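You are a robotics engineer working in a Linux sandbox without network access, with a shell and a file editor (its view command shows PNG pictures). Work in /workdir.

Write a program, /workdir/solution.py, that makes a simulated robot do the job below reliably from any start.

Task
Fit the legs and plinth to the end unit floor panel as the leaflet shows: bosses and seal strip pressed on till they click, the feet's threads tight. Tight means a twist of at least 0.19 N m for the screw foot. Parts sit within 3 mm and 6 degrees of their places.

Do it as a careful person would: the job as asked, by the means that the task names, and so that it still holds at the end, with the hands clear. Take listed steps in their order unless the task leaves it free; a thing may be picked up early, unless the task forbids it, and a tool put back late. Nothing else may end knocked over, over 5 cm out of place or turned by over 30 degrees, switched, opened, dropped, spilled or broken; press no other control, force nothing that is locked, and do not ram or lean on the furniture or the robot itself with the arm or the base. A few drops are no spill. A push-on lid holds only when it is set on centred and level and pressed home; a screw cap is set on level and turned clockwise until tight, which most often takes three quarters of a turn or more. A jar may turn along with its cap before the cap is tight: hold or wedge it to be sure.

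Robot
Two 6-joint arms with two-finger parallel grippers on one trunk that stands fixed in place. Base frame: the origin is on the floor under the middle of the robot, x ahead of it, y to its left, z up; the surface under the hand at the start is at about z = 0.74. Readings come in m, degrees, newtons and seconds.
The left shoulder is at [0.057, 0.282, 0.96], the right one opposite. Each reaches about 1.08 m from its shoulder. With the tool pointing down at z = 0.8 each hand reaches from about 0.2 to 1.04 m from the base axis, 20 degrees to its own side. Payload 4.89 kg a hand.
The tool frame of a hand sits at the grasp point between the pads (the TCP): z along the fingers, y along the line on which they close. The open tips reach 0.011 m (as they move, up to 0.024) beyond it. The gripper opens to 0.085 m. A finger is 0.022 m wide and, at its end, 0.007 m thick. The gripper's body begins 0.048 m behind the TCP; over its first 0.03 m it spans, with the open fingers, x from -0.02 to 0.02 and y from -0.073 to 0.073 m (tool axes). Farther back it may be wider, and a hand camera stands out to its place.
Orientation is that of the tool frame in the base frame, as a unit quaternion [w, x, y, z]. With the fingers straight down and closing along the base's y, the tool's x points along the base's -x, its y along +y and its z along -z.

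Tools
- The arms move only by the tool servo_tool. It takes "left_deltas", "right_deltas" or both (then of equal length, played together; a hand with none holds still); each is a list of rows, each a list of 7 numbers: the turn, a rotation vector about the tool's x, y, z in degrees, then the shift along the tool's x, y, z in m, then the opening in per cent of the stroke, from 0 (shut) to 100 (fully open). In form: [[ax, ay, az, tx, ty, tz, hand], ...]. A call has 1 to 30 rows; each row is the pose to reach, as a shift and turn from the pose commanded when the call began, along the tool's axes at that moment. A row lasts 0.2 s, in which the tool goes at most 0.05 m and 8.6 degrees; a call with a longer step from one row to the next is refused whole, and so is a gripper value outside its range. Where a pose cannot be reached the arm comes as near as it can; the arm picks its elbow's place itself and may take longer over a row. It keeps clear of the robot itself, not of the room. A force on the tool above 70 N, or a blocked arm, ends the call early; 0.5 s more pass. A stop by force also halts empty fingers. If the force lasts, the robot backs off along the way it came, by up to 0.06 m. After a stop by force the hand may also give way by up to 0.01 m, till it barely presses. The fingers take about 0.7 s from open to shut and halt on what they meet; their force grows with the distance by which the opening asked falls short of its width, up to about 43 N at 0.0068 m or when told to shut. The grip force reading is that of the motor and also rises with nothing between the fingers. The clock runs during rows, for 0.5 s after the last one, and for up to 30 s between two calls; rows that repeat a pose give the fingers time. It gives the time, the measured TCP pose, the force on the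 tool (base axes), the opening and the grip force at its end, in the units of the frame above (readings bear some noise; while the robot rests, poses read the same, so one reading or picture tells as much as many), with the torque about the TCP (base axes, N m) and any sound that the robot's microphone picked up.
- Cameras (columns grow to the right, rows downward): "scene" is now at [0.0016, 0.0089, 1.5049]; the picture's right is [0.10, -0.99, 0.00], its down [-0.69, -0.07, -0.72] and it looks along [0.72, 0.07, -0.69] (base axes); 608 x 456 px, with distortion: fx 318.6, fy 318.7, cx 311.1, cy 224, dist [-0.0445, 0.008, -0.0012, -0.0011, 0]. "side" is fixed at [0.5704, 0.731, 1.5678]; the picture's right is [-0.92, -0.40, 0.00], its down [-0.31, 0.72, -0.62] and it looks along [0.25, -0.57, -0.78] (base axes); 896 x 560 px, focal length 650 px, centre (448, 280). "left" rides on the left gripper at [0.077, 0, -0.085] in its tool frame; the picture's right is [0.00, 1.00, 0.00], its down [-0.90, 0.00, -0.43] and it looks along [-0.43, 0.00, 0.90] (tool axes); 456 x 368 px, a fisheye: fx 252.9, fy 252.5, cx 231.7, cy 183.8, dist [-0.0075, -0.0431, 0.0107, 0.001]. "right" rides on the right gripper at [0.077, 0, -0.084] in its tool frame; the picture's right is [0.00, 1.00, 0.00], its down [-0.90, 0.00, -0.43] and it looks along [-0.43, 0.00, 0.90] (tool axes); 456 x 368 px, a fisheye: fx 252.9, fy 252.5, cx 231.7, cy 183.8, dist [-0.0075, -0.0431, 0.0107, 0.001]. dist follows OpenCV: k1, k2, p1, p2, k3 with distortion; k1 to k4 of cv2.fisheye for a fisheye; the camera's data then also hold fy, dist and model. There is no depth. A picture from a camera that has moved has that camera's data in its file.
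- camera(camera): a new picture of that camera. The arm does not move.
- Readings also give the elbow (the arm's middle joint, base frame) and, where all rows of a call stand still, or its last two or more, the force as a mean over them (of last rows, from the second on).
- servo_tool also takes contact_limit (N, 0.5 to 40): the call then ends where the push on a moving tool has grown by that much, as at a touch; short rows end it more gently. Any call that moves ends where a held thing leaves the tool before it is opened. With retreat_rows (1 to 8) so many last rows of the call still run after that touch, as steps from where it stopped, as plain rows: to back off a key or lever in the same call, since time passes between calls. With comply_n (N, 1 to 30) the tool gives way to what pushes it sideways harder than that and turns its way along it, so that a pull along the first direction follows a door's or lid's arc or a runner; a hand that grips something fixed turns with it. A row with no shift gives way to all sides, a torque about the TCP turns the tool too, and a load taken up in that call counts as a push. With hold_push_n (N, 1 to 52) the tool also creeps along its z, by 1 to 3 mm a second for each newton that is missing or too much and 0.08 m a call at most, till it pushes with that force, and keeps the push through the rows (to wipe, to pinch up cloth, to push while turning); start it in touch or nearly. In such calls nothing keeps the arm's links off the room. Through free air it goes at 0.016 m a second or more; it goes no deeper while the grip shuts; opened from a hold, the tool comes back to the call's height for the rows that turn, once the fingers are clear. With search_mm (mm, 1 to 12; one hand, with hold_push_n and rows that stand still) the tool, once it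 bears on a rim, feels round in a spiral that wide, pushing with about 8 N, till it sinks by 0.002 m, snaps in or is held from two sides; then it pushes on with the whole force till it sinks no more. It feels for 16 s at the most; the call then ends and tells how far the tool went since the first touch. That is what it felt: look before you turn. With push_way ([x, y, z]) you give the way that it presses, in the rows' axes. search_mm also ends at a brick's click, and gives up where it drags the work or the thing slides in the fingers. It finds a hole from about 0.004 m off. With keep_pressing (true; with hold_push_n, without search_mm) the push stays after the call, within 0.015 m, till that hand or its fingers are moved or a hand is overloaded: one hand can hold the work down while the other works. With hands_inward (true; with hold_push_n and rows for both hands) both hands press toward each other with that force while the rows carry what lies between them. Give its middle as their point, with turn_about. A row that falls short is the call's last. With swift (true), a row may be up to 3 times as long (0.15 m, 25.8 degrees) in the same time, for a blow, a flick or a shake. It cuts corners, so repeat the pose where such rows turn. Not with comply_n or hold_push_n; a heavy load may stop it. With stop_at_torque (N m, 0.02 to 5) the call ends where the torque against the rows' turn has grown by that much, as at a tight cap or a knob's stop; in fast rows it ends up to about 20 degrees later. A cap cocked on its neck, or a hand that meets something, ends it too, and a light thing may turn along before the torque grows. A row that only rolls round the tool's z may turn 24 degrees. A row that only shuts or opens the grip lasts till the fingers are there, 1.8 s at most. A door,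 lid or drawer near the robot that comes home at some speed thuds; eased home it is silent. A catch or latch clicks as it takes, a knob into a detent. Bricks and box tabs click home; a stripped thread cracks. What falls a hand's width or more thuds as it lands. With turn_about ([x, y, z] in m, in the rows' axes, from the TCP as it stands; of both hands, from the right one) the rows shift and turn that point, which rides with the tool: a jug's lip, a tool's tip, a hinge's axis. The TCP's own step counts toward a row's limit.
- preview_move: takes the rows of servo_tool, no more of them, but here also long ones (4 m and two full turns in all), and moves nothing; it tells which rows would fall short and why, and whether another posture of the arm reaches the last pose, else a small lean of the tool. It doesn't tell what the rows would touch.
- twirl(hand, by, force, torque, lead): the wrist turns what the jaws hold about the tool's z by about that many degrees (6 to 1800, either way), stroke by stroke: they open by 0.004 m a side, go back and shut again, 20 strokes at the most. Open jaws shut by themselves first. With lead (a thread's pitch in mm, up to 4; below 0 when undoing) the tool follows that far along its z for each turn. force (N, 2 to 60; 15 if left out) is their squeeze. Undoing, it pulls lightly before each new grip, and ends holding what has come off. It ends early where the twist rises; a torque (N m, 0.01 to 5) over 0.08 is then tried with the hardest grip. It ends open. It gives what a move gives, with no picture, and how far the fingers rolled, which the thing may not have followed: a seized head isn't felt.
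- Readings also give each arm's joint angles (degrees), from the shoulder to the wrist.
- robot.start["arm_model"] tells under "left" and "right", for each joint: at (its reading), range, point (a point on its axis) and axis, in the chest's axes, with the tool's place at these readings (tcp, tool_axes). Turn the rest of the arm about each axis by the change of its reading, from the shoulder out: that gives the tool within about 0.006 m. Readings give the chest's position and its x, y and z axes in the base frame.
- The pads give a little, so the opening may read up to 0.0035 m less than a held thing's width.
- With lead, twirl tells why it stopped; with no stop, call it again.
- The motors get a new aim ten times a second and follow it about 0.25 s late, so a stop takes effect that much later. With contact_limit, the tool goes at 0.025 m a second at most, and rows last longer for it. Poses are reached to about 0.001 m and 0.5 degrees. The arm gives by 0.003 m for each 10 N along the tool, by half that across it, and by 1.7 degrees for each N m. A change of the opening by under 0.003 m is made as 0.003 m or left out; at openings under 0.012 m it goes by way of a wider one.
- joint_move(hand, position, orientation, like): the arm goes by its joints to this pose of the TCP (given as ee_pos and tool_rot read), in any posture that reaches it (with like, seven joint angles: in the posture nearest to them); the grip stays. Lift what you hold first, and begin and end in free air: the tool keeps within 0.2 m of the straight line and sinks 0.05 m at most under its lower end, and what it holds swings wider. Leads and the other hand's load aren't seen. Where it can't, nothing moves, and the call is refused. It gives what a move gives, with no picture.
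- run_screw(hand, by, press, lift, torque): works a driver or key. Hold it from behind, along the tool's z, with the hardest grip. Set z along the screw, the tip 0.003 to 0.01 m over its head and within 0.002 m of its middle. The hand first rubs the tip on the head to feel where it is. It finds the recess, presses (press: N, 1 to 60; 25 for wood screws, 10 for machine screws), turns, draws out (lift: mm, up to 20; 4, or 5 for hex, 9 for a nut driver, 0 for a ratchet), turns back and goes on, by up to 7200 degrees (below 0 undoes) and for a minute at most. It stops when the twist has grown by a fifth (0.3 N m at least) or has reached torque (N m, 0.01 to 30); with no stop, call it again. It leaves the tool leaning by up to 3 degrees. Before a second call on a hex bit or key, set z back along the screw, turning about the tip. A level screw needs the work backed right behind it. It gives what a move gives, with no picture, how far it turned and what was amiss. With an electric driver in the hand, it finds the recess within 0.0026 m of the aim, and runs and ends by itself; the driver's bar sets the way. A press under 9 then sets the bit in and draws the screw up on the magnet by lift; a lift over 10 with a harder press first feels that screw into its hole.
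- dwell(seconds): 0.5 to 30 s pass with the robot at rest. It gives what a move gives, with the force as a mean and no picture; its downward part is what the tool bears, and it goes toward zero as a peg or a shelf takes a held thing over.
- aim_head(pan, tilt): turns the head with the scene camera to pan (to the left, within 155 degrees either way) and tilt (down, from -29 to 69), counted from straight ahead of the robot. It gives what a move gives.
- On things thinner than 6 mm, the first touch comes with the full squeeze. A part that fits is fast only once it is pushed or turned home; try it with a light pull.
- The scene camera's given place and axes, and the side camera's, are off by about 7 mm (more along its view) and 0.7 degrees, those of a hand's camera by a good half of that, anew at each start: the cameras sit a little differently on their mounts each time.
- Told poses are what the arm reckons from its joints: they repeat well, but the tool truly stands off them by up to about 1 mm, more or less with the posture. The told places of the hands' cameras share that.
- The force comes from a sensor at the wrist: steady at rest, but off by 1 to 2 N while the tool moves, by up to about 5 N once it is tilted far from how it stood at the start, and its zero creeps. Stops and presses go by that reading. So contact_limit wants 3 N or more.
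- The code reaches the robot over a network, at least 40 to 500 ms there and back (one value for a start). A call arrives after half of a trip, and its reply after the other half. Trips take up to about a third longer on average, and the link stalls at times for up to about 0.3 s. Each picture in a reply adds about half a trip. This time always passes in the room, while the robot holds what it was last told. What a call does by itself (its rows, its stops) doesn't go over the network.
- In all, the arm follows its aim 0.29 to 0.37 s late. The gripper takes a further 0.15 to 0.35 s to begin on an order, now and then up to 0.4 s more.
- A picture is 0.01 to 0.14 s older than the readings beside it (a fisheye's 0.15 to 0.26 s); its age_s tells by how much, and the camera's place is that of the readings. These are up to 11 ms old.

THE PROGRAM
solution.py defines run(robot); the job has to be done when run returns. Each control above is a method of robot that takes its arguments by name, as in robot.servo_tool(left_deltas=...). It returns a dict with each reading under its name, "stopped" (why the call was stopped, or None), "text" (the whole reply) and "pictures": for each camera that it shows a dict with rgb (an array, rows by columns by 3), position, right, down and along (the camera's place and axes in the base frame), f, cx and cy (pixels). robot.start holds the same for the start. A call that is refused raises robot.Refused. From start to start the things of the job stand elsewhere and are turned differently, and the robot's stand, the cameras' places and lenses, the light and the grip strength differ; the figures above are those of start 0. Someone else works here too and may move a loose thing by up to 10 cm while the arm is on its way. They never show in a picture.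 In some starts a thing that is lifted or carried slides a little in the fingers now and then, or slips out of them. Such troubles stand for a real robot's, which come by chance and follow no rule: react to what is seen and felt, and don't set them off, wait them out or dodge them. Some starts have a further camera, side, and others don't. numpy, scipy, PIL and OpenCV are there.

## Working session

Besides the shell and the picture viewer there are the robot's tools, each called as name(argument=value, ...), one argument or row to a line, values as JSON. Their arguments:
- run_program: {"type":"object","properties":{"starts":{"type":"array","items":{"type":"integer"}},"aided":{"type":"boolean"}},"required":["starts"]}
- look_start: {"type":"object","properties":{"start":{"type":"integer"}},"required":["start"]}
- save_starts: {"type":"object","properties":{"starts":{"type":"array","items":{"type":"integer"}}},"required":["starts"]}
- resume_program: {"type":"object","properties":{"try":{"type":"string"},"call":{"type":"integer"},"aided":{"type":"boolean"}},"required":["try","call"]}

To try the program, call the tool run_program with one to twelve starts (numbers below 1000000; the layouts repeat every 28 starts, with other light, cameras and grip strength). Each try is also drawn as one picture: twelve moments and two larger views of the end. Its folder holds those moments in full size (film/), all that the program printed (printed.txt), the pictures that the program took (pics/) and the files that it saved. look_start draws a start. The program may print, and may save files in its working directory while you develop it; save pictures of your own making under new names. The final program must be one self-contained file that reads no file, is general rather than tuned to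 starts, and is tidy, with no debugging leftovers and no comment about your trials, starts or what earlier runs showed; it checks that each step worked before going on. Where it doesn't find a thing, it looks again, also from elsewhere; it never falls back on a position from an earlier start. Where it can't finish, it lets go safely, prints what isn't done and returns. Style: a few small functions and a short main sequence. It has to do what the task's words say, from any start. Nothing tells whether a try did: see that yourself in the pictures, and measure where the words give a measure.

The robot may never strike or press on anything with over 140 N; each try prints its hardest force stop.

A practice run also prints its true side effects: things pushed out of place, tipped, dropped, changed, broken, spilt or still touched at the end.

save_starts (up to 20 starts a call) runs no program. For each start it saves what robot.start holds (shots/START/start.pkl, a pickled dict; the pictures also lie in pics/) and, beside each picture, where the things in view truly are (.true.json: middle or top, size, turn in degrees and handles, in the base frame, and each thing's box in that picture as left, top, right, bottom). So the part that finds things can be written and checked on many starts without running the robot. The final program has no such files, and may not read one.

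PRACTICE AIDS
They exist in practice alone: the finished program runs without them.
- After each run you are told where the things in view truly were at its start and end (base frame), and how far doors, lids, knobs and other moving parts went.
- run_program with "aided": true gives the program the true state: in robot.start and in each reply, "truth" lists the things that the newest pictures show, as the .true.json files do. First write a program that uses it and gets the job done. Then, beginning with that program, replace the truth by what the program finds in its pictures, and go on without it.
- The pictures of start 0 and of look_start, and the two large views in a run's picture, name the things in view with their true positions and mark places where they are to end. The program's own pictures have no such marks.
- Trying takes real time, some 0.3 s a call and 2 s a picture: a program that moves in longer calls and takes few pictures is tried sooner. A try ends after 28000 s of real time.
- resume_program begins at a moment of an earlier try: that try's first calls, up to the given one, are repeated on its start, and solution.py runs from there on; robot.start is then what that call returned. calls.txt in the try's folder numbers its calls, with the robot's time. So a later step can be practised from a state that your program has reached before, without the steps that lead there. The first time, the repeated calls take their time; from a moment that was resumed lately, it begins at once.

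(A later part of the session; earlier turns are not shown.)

View /workdir/v/a.png

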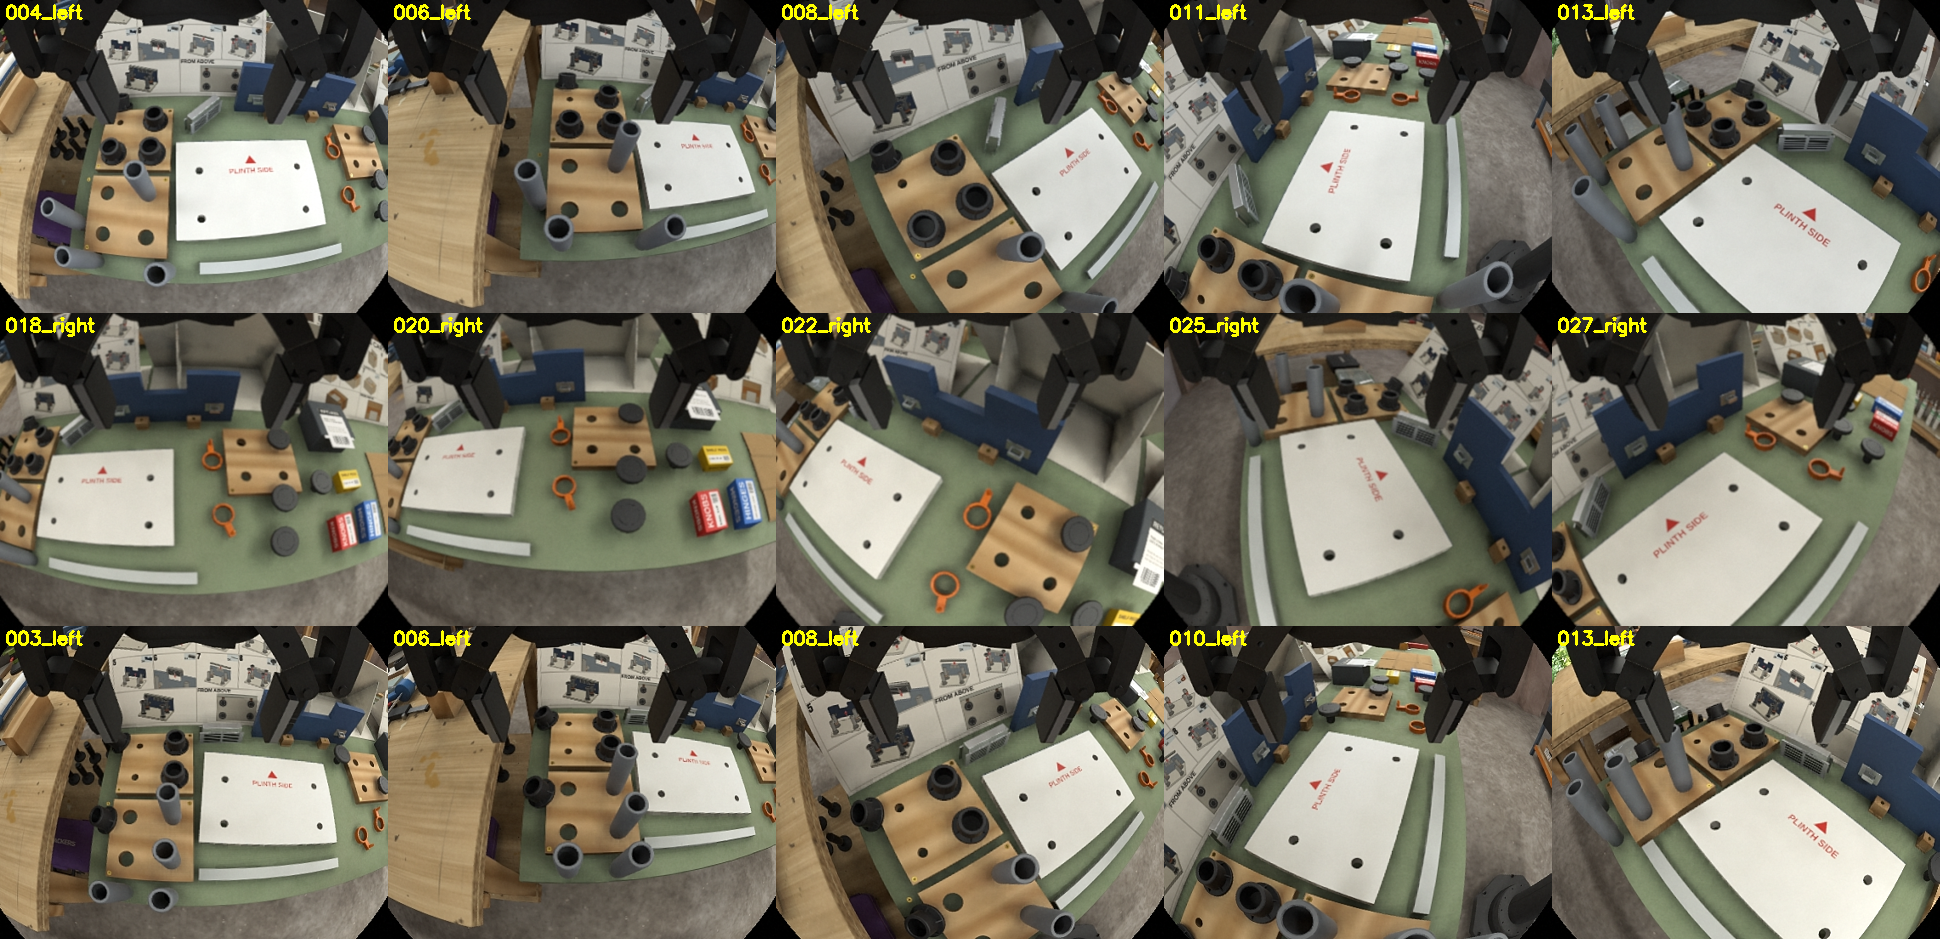

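```bash
cd /workdir && cat build.sh && wc -l src/* && cat src/a_geometry.py src/b_hand.py src/c_parts.py
```

```text
#!/bin/bash
cd /workdir; cat src/[a-z]_*.py "$@" > solution.py
  146 src/a_geometry.py
   28 src/b_hand.py
   50 src/c_parts.py
  144 src/d_view.py
  127 src/d_w_search.py
   19 src/e_room.py
  178 src/f_arm.py
  692 total
import itertools
from collections import namedtuple

import cv2
import numpy as np
from scipy import ndimage
from scipy.spatial import cKDTree
from scipy.spatial.transform import Rotation

# ---------------------------------------------------------------- poses (4 x 4 matrices, m and degrees)

X, Y, Z = np.eye(3)
inv = np.linalg.inv


def unit(v):
    return v / (np.linalg.norm(v, axis=-1, keepdims=True) + 1e-12)


def shift(x=0.0, y=0.0, z=0.0):
    T = np.eye(4)
    T[:3, 3] = x, y, z
    return T


def turn(axis, degrees):
    T = np.eye(4)
    T[:3, :3] = Rotation.from_rotvec(unit(np.asarray(axis, float)) * np.radians(degrees)).as_matrix()
    return T


def nudge(v):
    """The pose of a shift v[:3] and a rotation vector v[3:] in degrees."""
    T = shift(*v[:3])
    T[:3, :3] = Rotation.from_rotvec(np.radians(v[3:6])).as_matrix()
    return T


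def as_vector(T):
    return np.r_[T[:3, 3], np.degrees(Rotation.from_matrix(T[:3, :3]).as_rotvec())]


def apply(T, points):
    return np.asarray(points, float) @ T[:3, :3].T + T[:3, 3]


def heading(v):
    return np.degrees(np.arctan2(v[1], v[0]))


def tilt(T):
    return np.degrees(np.arccos(np.clip(T[2, 2], -1, 1)))


def wrap(degrees):
    return (degrees + 180) % 360 - 180


# ---------------------------------------------------------------- solids: boxes and upright cylinders

Solid = namedtuple("Solid", "pose half round")


def box(x0, x1, y0, y1, z0, z1):
    lo, hi = np.array([x0, y0, z0]), np.array([x1, y1, z1])
    return Solid(shift(*(lo + hi) / 2), np.abs(hi - lo) / 2, False)


def rod(radius, z0, z1, x=0.0, y=0.0):
    return Solid(shift(x, y, (z0 + z1) / 2), np.array([radius, radius, abs(z1 - z0) / 2]), True)


def placed(T, solids):
    return [s._replace(pose=T @ s.pose) for s in solids]


def distance(solids, points):
    """Signed distance from each point to the nearest solid."""
    best = np.full(len(points), 1.0)
    for s in solids:
        p = (points - s.pose[:3, 3]) @ s.pose[:3, :3]
        if s.round:
            d = np.c_[np.hypot(p[:, 0], p[:, 1]) - s.half[0], np.abs(p[:, 2]) - s.half[2]]
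        else:
            d = np.abs(p) - s.half
        best = np.minimum(best, np.linalg.norm(np.maximum(d, 0), axis=1) + np.minimum(d.max(1), 0))
    return best


def hidden(solids, eye, points, grow=0.0):
    """Whether a solid stands between the eye and each point."""
    out = np.zeros(len(points), bool)
    for s in solids:
        o = (eye - s.pose[:3, 3]) @ s.pose[:3, :3]
        d = (points - eye) @ s.pose[:3, :3] + 1e-12
        half = s.half + grow
        a, b = (-half - o) / d, (half - o) / d
        near, far = np.minimum(a, b).max(1), np.maximum(a, b).min(1)
        if s.round:
            dd, od = (d[:, :2] ** 2).sum(1), d[:, :2] @ o[:2]
            root = np.sqrt(np.maximum(od ** 2 - dd * (o[:2] @ o[:2] - half[0] ** 2), 0))
            near, far = np.maximum(near, (-od - root) / dd), np.minimum(far, (-od + root) / dd)
        out |= np.maximum(near, 0) < np.minimum(far, 1)
    return out


def lattice(solids, step):
    """Points that fill the solids, their surfaces included."""
    points = []
    for s in solids:
        axes = [np.linspace(-h, h, int(2 * h / step) + 2) for h in s.half]
        p = np.stack(np.meshgrid(*axes), -1).reshape(-1, 3)
        if s.round:
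            p[:, :2] *= (np.abs(p[:, :2]).max(1) / (np.hypot(p[:, 0], p[:, 1]) + 1e-12))[:, None]
        points.append(apply(s.pose, p))
    return np.vstack(points)


def outline(solids, eye, step):
    """Points on the edges, rims and silhouettes of the solids, and the direction of the edge at each."""
    points, along = [], []

    def line(s, a, b):
        n = max(2, int(np.linalg.norm(b - a) / step))
        points.append(apply(s.pose, a + np.outer((np.arange(n) + 0.5) / n, b - a)))
        along.append(np.tile(s.pose[:3, :3] @ unit(b - a), (n, 1)))

    for s in solids:
        if s.round:
            a = np.linspace(0, 2 * np.pi, max(12, int(2 * np.pi * s.half[0] / step)), endpoint=False)
            for z in {-s.half[2], s.half[2]}:
                points.append(apply(s.pose, np.c_[s.half[0] * np.cos(a), s.half[0] * np.sin(a), z + 0 * a]))
                along.append(np.c_[-np.sin(a), np.cos(a), 0 * a] @ s.pose[:3, :3].T)
            o = (eye - s.pose[:3, 3]) @ s.pose[:3, :3]
            if s.half[2] > 0.002 and np.hypot(o[0], o[1]) > 1.05 * s.half[0]:
                for sign in (-1, 1):
                    a = np.arctan2(o[1], o[0]) + sign * np.arccos(s.half[0] / np.hypot(o[0], o[1]))
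                    p = s.half[0] * np.array([np.cos(a), np.sin(a), 0])
                    line(s, p - s.half[2] * Z, p + s.half[2] * Z)
        else:
            for i, u, v in itertools.product(range(3), (-1, 1), (-1, 1)):
                if s.half[i] > 0.002:
                    line(s, np.roll([-1, u, v], i) * s.half, np.roll([1, u, v], i) * s.half)
    return np.vstack(points), np.vstack(along)


# ---------------------------------------------------------------- the hand's shape

STROKE = 0.085
DOWN = turn(Y, 180)
CAMERA = shift(0.077, 0, -0.085) @ turn(Y, -25.5) @ turn(Z, 90)


def tip_reach(opening):
    """How far the fingertips reach beyond the TCP."""
    return np.sqrt(0.0575 ** 2 - (opening / 2 - 0.0057) ** 2) - 0.033


def hand_solids(opening):
    w, tip = opening / 2, tip_reach(opening)
    solids = [box(-0.02, 0.02, -0.04, 0.04, -0.09, -0.05), rod(0.039, -0.2, -0.09),
              box(-0.06, -0.03, -0.02, 0.02, -0.12, -0.08)]
    for s in (-1, 1):
        solids += [box(-0.011, 0.011, s * w, s * (w + 0.0075), tip - 0.038, tip),
                   box(-0.008, 0.008, s * w, s * (w + 0.014), tip - 0.038, tip - 0.012),
                   box(-0.0175, 0.0175, s * min(w + 0.002, 0.022), s * (w + 0.032), -0.06, tip - 0.037),
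                   box(-0.0175, 0.0175, s * 0.02, s * (0.06 + w / 3), -0.09, -0.055)]
    return solids


CAMERA_SOLIDS = placed(CAMERA, [box(-0.014, 0.014, -0.014, 0.014, -0.028, 0.001)]) + [
    box(0.035, 0.075, -0.005, 0.005, -0.125, -0.1)]


# ---------------------------------------------------------------- the parts

TABLE = 0.74
THICKNESS = 0.018
LEGS = [(x, y) for x in (0.0335, -0.0615) for y in (0.105, -0.105)]

# Colours as (log red/green, log blue/green, darkest, brightest), relative to the table's green.
GREEN, WOOD = (0, 0, -1.6, 0.8), (0.27, -0.12, -1.6, 0.8)
ORANGE, BLUE = (0.62, -0.55, -1.6, 0.8), (-0.3, 0.7, -2.6, 0.3)


def grey(darkest, brightest):
    return 0.085, 0.2, darkest, brightest


class Shape:
    """A kind of part. marks are further edges on it; rests are the tilts (axis, degrees) at which it can lie,
    the usual ones first; period is the turn about its z after which it looks the same (0: any turn)."""

    def __init__(self, name, solids, colour, marks=(), rests=((Y, 0),), usual=1, period=360, step=0.003):
        self.name, self.solids, self.colour, self.drawn = name, solids, colour, solids + list(marks)
        self.rests, self.usual, self.period, self.step = rests, usual, period, step
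        self.points = lattice(solids, 0.008)
        self.middle = self.points.mean(0)


def both(make):
    return [solid for s in (1, -1) for solid in make(s)]


PANEL = Shape("floor panel", [box(-0.0995, 0.0995, -0.15, 0.15, -THICKNESS, 0)], grey(0.1, 1.2),
              [rod(0.007, 0, 0, x, y) for x, y in LEGS], step=0.004)
BOSS = Shape("leg boss", [rod(0.029, 0, 0.003), rod(0.0207, 0.003, 0.0315), rod(0.0065, -0.011, 0)], grey(-3.5, -0.4),
             [rod(0.0147, 0.0315, 0.0315)], [(Y, 0), (Y, 26), (Y, 106), (Y, 180)], usual=2, period=0)
TUBE = Shape("leg tube", [rod(0.0163, 0.026, 0.13), rod(0.0142, 0, 0.026)], grey(-3.5, 0.35),
             [rod(0.011, 0.13, 0.13)], [(Y, 0), (Y, 90)], period=0)
FOOT = Shape("screw foot", [rod(0.0277, 0.0325, 0.0415), rod(0.01, 0, 0.0325)], grey(-3.5, 0.1),
             rests=[(Y, 0), (Y, 61.5), (Y, 180)], period=0)
RING = Shape("peg ring", [rod(0.0206, 0, 0.0135), box(0.02, 0.0446, -0.006, 0.006, 0, 0.012),
                          rod(0.003, 0.012, 0.029, 0.0415)], ORANGE,
             [rod(0.017, 0.0135, 0.0135)], [(Y, 0), (Y, 164), (X, 90), (X, -90)], step=0.002)
BOARD = Shape("plinth board", [box(-0.008, 0.008, -0.15, 0.15, 0, 0.09)] + both(lambda s: [
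    box(-0.008, 0.008, s * 0.0452, s * 0.15, 0.09, 0.14), box(-0.0237, -0.008, s * 0.094, s * 0.116, 0.046, 0.054)]), BLUE,
    both(lambda s: [box(-0.009, -0.008, s * 0.085, s * 0.125, 0.0375, 0.0625)]), step=0.004)
GRILLE = Shape("vent grille", [box(-0.008, 0.008, -0.044, 0.044, 0, 0.05)] + both(lambda s: [
    box(s * 0.009, s * 0.011, -0.051, 0.051, 0, 0.04)]), grey(-1.6, 0.7), rests=[(Y, 0), (Y, 90)], period=180)
STRIP = Shape("seal strip", [box(-0.0105, 0.0105, -0.15, 0.15, 0, 0.012)], grey(-0.7, 1.2), period=180, step=0.005)
KIT = {PANEL: 1, BOARD: 1, STRIP: 1, GRILLE: 1, RING: 2, TUBE: 4, BOSS: 4, FOOT: 4}
```

```bash
cd /workdir && cat src/d_view.py src/d_w_search.py
```

```text
# ---------------------------------------------------------------- pictures and fitting shapes to them

class View:
    """A picture, where it was taken, and what stood in its way."""

    def __init__(self, picture, mount, blockers=()):
        self.lens, self.mount, self.blockers = picture, mount, list(blockers)
        self.told = shift(*picture["position"])
        axes = np.column_stack([picture["right"], picture["down"], picture["along"]])
        self.told[:3, :3] = Rotation.from_matrix(axes).as_matrix()
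        self.rgb = cv2.GaussianBlur(np.asarray(picture["rgb"], np.float32), (0, 0), 0.7)
        log = np.log(self.rgb + 4)
        tone = np.dstack([log[..., 0] - log[..., 1], log[..., 2] - log[..., 1], log[..., 1]])
        green = np.array([-0.06, -0.24, 4.95])
        for width in (0.12, 0.06, 0.04):
            table = (np.hypot(tone[..., 0] - green[0], (tone[..., 1] - green[1]) / 1.5) < width) & (tone[..., 2] > 3.8)
            if table.sum() > 1500:
                green = np.median(tone[table], axis=0)
        self.tone = tone - green
        self.open_pixels = None

    @property
    def pose(self):
        return self.told @ self.mount

    def pixels(self, local):
        """Columns and rows of points given in the camera's own frame."""
        lens, k = self.lens, self.lens.get("dist", np.zeros(5))
        x, y, z = local.T
        if lens.get("model") == "fisheye":
            r = np.hypot(x, y) + 1e-12
            t = np.minimum(np.arctan2(r, z), 1.3)
            scale = t * (1 + t * t * (k[0] + t * t * (k[1] + t * t * (k[2] + t * t * k[3])))) / r
            u, v = x * scale, y * scale
        else:
            x, y = np.clip([x, y] / np.maximum(z, 1e-3), -1.6, 1.6)
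            r2 = x * x + y * y
            scale = 1 + r2 * (k[0] + r2 * (k[1] + r2 * k[4]))
            u = x * scale + 2 * k[2] * x * y + k[3] * (r2 + 2 * x * x)
            v = y * scale + 2 * k[3] * x * y + k[2] * (r2 + 2 * y * y)
        return np.c_[lens["f"] * u + lens["cx"], lens.get("fy", lens["f"]) * v + lens["cy"]]

    def project(self, points):
        return self.pixels(apply(inv(self.pose), points))

    def inside(self, uv, border=4):
        rows, columns = self.rgb.shape[:2]
        ok = ((uv > border) & (uv < np.array([columns, rows]) - 1 - border)).all(1)
        if self.lens.get("model") == "fisheye":
            ok &= np.hypot(uv[:, 0] - self.lens["cx"], uv[:, 1] - self.lens["cy"]) < 0.95 * self.lens["f"]
        return ok

    def pixel_index(self, points):
        """Each point's index in the flattened picture; -1 if it is outside or behind the hand."""
        rows, columns = self.rgb.shape[:2]
        if self.open_pixels is None:
            blocked = np.zeros((rows, columns), np.uint8)
            for solid in self.blockers:
                corners = apply(inv(self.pose), lattice([solid], 0.01))
                cv2.fillConvexPoly(blocked, cv2.convexHull(self.pixels(corners).round().astype(np.int32)), 1)
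            self.open_pixels = cv2.dilate(blocked, np.ones((7, 7), np.uint8)).ravel() == 0
        uv = self.project(points)
        index = np.where(self.inside(uv), uv[:, 1].round() * columns + uv[:, 0].round(), -1).astype(np.int32)
        return np.where(self.open_pixels[index], index, -1)

    def sample(self, image, uv):
        uv = uv.astype(np.float32)
        return cv2.remap(image, uv[..., 0], uv[..., 1], cv2.INTER_CUBIC, borderMode=cv2.BORDER_REPLICATE)

    def contour(self, shape, pose, others=()):
        """The visible edge points of a shape (in its own frame), their pixels and their normals in the picture."""
        eye = self.pose[:3, 3]
        local_eye = apply(inv(pose), eye)
        points, along = outline(shape.drawn, local_eye, shape.step)
        keep = ~hidden(shape.solids, local_eye, points, -0.0002)
        world = apply(pose, points[keep])
        uv = self.project(world)
        tangent = unit(self.project(world + 1e-4 * along[keep] @ pose[:3, :3].T) - uv)
        ok = self.inside(uv) & ~hidden(self.blockers + list(others), eye, world, 0.0005)
        return points[keep][ok], uv[ok], tangent[ok] @ np.array([[0, 1], [-1, 0]])

    def edges(self, uv, normals, reach):
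        """How far along each normal the best edge lies (pixels), and how clear it is (0 to 1)."""
        s = np.arange(-reach - 1, reach + 1.01, 0.5)
        across = uv[:, None] + s[None, :, None] * normals[:, None]
        side = normals[:, None, ::-1] * np.array([1, -1])
        line = sum(self.sample(self.rgb, across + k * side) for k in (-1, 0, 1)) / 3
        slope = np.linalg.norm(line[:, 2:] - line[:, :-2], axis=2)
        left, mid, right = slope[:, :-2], slope[:, 1:-1], slope[:, 2:]
        s, rows = s[2:-2], np.arange(len(uv))
        clear = mid / (mid + 2 + 0.06 * line[:, 2:-2].mean(2)) * ((mid >= left) & (mid > right))
        best = np.argmax(clear * np.exp(-0.5 * (s / reach) ** 2), axis=1)
        a, b, c = left[rows, best], mid[rows, best], right[rows, best]
        return s[best] + np.clip(0.25 * (a - c) / (a - 2 * b + c - 1e-6), -0.25, 0.25), clear[rows, best]


def adjust(shape, views, model, spread, reaches, others=()):
    """Least squares on edges. model(x, view) gives the shape's pose as that view's camera would have to be shown it;
    spread is how far each x may be from zero. Returns x and the share of the outline that lies on clear edges."""
    spread = np.asarray(spread, float)
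    x, support = np.zeros(len(spread)), 0.0
    for reach in reaches:
        rows, errors, weights = [], [], []
        for view in views:
            points, uv, normals = view.contour(shape, model(x, view), others)
            if len(points) < 6:
                continue
            error, clear = view.edges(uv, normals, reach)
            moved = [view.project(apply(model(x + d, view), points)) - uv for d in np.diag(spread * 1e-3)]
            rows.append(np.column_stack([(m * normals).sum(1) * 1e3 for m in moved]))
            errors.append(error)
            weights.append(clear)
        if not rows:
            return x, 0.0
        J, error, clear = np.vstack(rows), np.concatenate(errors), np.concatenate(weights)
        step = np.zeros(len(x))
        for width in (reach, 0.5 * reach, 0.3 * reach, 0.3 * reach):
            w = clear ** 2 / (1 + ((error - J @ step) / width) ** 2) ** 2
            step = np.linalg.solve(J.T @ (w[:, None] * J) + np.eye(len(x)), J.T @ (w * error) - x / spread)
        x = x + step * spread
        support = np.mean(np.minimum(clear / 0.5, 1) * np.exp(-0.5 * ((error - J @ step) / 0.8) ** 2))
    return x, support


def fit(shape, pose, views, spread, frame=None, reaches=(6, 4, 3, 2, 2), others=()):
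    """Refines a pose; spread bounds its shifts and turns along the axes of frame (the base's, at the pose's origin)."""
    frame = shift(*pose[:3, 3]) if frame is None else frame
    rest = inv(frame) @ pose
    x, support = adjust(shape, views, lambda x, view: frame @ nudge(x) @ rest, spread, reaches, others)
    return frame @ nudge(x) @ rest, support


def calibrate(views, panel):
    """Finds how one hand's camera really sits on its mount, from its views of the panel."""
    mount = views[0].mount

    def model(x, view):
        return view.pose @ inv(view.told @ mount @ nudge(x[:6])) @ panel @ nudge(x[6:])

    spread = [0.003] * 3 + [0.4] * 3 + [0.005, 0.005, 0.0003, 0.02, 0.02, 2]
    x, support = adjust(PANEL, views, model, spread, (10, 8, 6, 4, 3, 2, 2))
    return mount @ nudge(x[:6]), panel @ nudge(x[6:]), support


# ---------------------------------------------------------------- finding parts

VOXEL = 0.005


def likeness(tone, colour):
    """How well colours (from View.tone) match a colour, 0 to 1."""
    red, blue, darkest, brightest = colour
    width = 0.055 + 0.3 * np.hypot(red, blue) * (colour in (ORANGE, BLUE)) + 0.03 * np.clip(-tone[..., 2], 0, 3)
    off = np.hypot(tone[..., 0] - red, tone[..., 1] - blue) / width
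    beyond = np.maximum(np.maximum(darkest - tone[..., 2], tone[..., 2] - brightest), 0) / 0.15
    return np.exp(-0.5 * (np.maximum(off - 1, 0) ** 2 + beyond ** 2))


class Volume:
    """The space over a patch of the table, with the colour that each view sees through each voxel."""

    def __init__(self, views, low, high):
        self.origin = np.array([*low, TABLE + VOXEL / 2])
        axes = [np.arange(a, b, VOXEL) for a, b in zip(self.origin, [*high, TABLE + 0.155])]
        grid = np.stack(np.meshgrid(*axes, indexing="ij"), -1)
        self.size, self.points, self.views = grid.shape[:3], grid.reshape(-1, 3), views
        self.index = [view.pixel_index(self.points) for view in views]
        self.seen = sum((i >= 0).astype(np.float32) for i in self.index)

    def filled(self, colour):
        """For each voxel, how well the views agree that it has the colour."""
        total = sum(np.append(likeness(view.tone, colour).ravel(), 0)[i] for view, i in zip(self.views, self.index))
        return ((total / np.maximum(self.seen, 1.5)) ** 3).reshape(self.size).astype(np.float32)


def resting_poses(shape, usual):
    """The poses in which a part can lie over the origin, on the table or on something as thick as the panel."""
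    poses = []
    for axis, angle in shape.rests[:shape.usual if usual else None]:
        lying = turn(axis, angle) @ shift(*-shape.middle)
        lying = shift(z=TABLE - apply(lying, shape.points)[:, 2].min()) @ lying
        period = shape.period if angle % 180 == 0 else 360
        floors = [0] if usual or shape in (PANEL, BOARD) else [0, THICKNESS]
        if shape is BOSS and angle == 0:
            floors = [THICKNESS - 0.011]
        if shape is BOARD:
            floors = [0.006]
        turns = np.arange(0, period or 1, 5 if np.ptp(shape.points) > 0.2 else 15)
        poses += [shift(z=floor) @ turn(Z, way) @ lying for floor in floors for way in turns]
    return poses


def guesses(shape, volume, usual, count):
    """The likeliest poses by colour alone: the part's inside has its colour, and the space around it has not."""
    filled = volume.filled(shape.colour)
    pad = int(np.ptp(shape.points, axis=0).max() / VOXEL) + 4
    padded = np.pad(filled, ((pad, pad), (pad, pad), (0, 0)))
    random = np.random.default_rng(0)
    cloud = random.uniform(shape.points.min(0) - 0.016, shape.points.max(0) + 0.016, (20000, 3))
    depth = distance(shape.solids, cloud)
    inside, around = cloud[depth < -0.001][:70], cloud[(depth > 0.007) & (depth < 0.016)][:110]
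    poses, scores = resting_poses(shape, usual), []
    for pose in poses:
        means = []
        for points in (inside, around):
            cells = np.round((apply(pose, points) - volume.origin[2] * Z) / VOXEL).astype(int)
            cells = cells[(cells[:, 2] >= 0) & (cells[:, 2] < filled.shape[2])] + [pad, pad, 0]
            means.append(sum(padded[i:i + filled.shape[0], j:j + filled.shape[1], k] for i, j, k in cells) / len(cells))
        scores.append(means[0] - 0.8 * means[1])
    scores = np.array(scores)
    best = scores.max(0)
    peaks = np.argwhere((best == ndimage.maximum_filter(best, 5)) & (best > 0.08))
    found = []
    for i, j in sorted(peaks, key=lambda p: -best[tuple(p)])[:count]:
        nearby = scores[:, max(i - 2, 0):i + 3, max(j - 2, 0):j + 3]
        chosen = []
        for k in np.argsort(-nearby.max((1, 2)))[:40]:
            if len(chosen) < (3 if usual else 6) and all(differ(shape, poses[k], poses[c]) for c in chosen):
                chosen.append(k)
                offset = np.add(np.unravel_index(nearby[k].argmax(), nearby[k].shape), [max(i - 2, 0), max(j - 2, 0)])
                found.append(shift(*(volume.origin[:2] + VOXEL * offset)) @ poses[k])
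    return found


def differ(shape, a, b):
    axes = [2] if shape.period == 0 else [0, 2]
    return abs(a[2, 3] - b[2, 3]) > 0.01 or min(a[:3, i] @ b[:3, i] for i in axes) < 0.93


def colour_support(shape, pose, views, others=()):
    """The share of the part's picture that has the part's colour."""
    points = apply(pose, shape.points[distance(shape.solids, shape.points) < 0.0005][::3] * 0.92 + shape.middle * 0.08)
    if shape is RING:
        points = points[np.linalg.norm(apply(inv(pose), points)[:, :2], axis=1) > 0.016]
    shares = []
    for view in views:
        index = view.pixel_index(points[~hidden(others, view.pose[:3, 3], points)])
        shares.append(likeness(view.tone.reshape(-1, 3)[index[index >= 0]], shape.colour))
    shares = np.concatenate(shares)
    return shares.mean() if len(shares) > 5 else 0.0


def settle(shape, pose, views, others=(), reaches=(6, 4, 3, 2, 2)):
    """Fits a resting part to the views; returns its pose and a score from 0 to 1."""
    spread = [0.004, 0.004, 0.0003, 0.05, 0.05, 8]
    pose, support = fit(shape, pose, views, spread, shift(*apply(pose, shape.middle)), reaches, others)
    return pose, support * colour_support(shape, pose, views, others)


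def best_views(views, pose, shape, count):
    points = apply(pose, shape.points[::5])
    worth = [np.mean(v.pixel_index(points) >= 0) / np.linalg.norm(v.pose[:3, 3] - points.mean(0)) for v in views]
    return [views[i] for i in np.argsort(worth)[::-1][:count] if worth[i] > 0]


def overlap(a, a_pose, b, b_pose):
    return distance(placed(b_pose, b.solids), apply(a_pose, a.points)).min() < -0.004 or \
        distance(placed(a_pose, a.solids), apply(b_pose, b.points)).min() < -0.004


def candidates(shape, volume, usual, count, others=()):
    """(score, shape, pose) for the places where the part may be."""
    found = []
    for guess in guesses(shape, volume, usual, count):
        views = best_views(volume.views, guess, shape, 4)
        if views and colour_support(shape, guess, views, others) > 0.35:
            pose, score = settle(shape, guess, views, others)
            found.append((score, shape, pose))
    return sorted(found, key=lambda f: -f[0])
```

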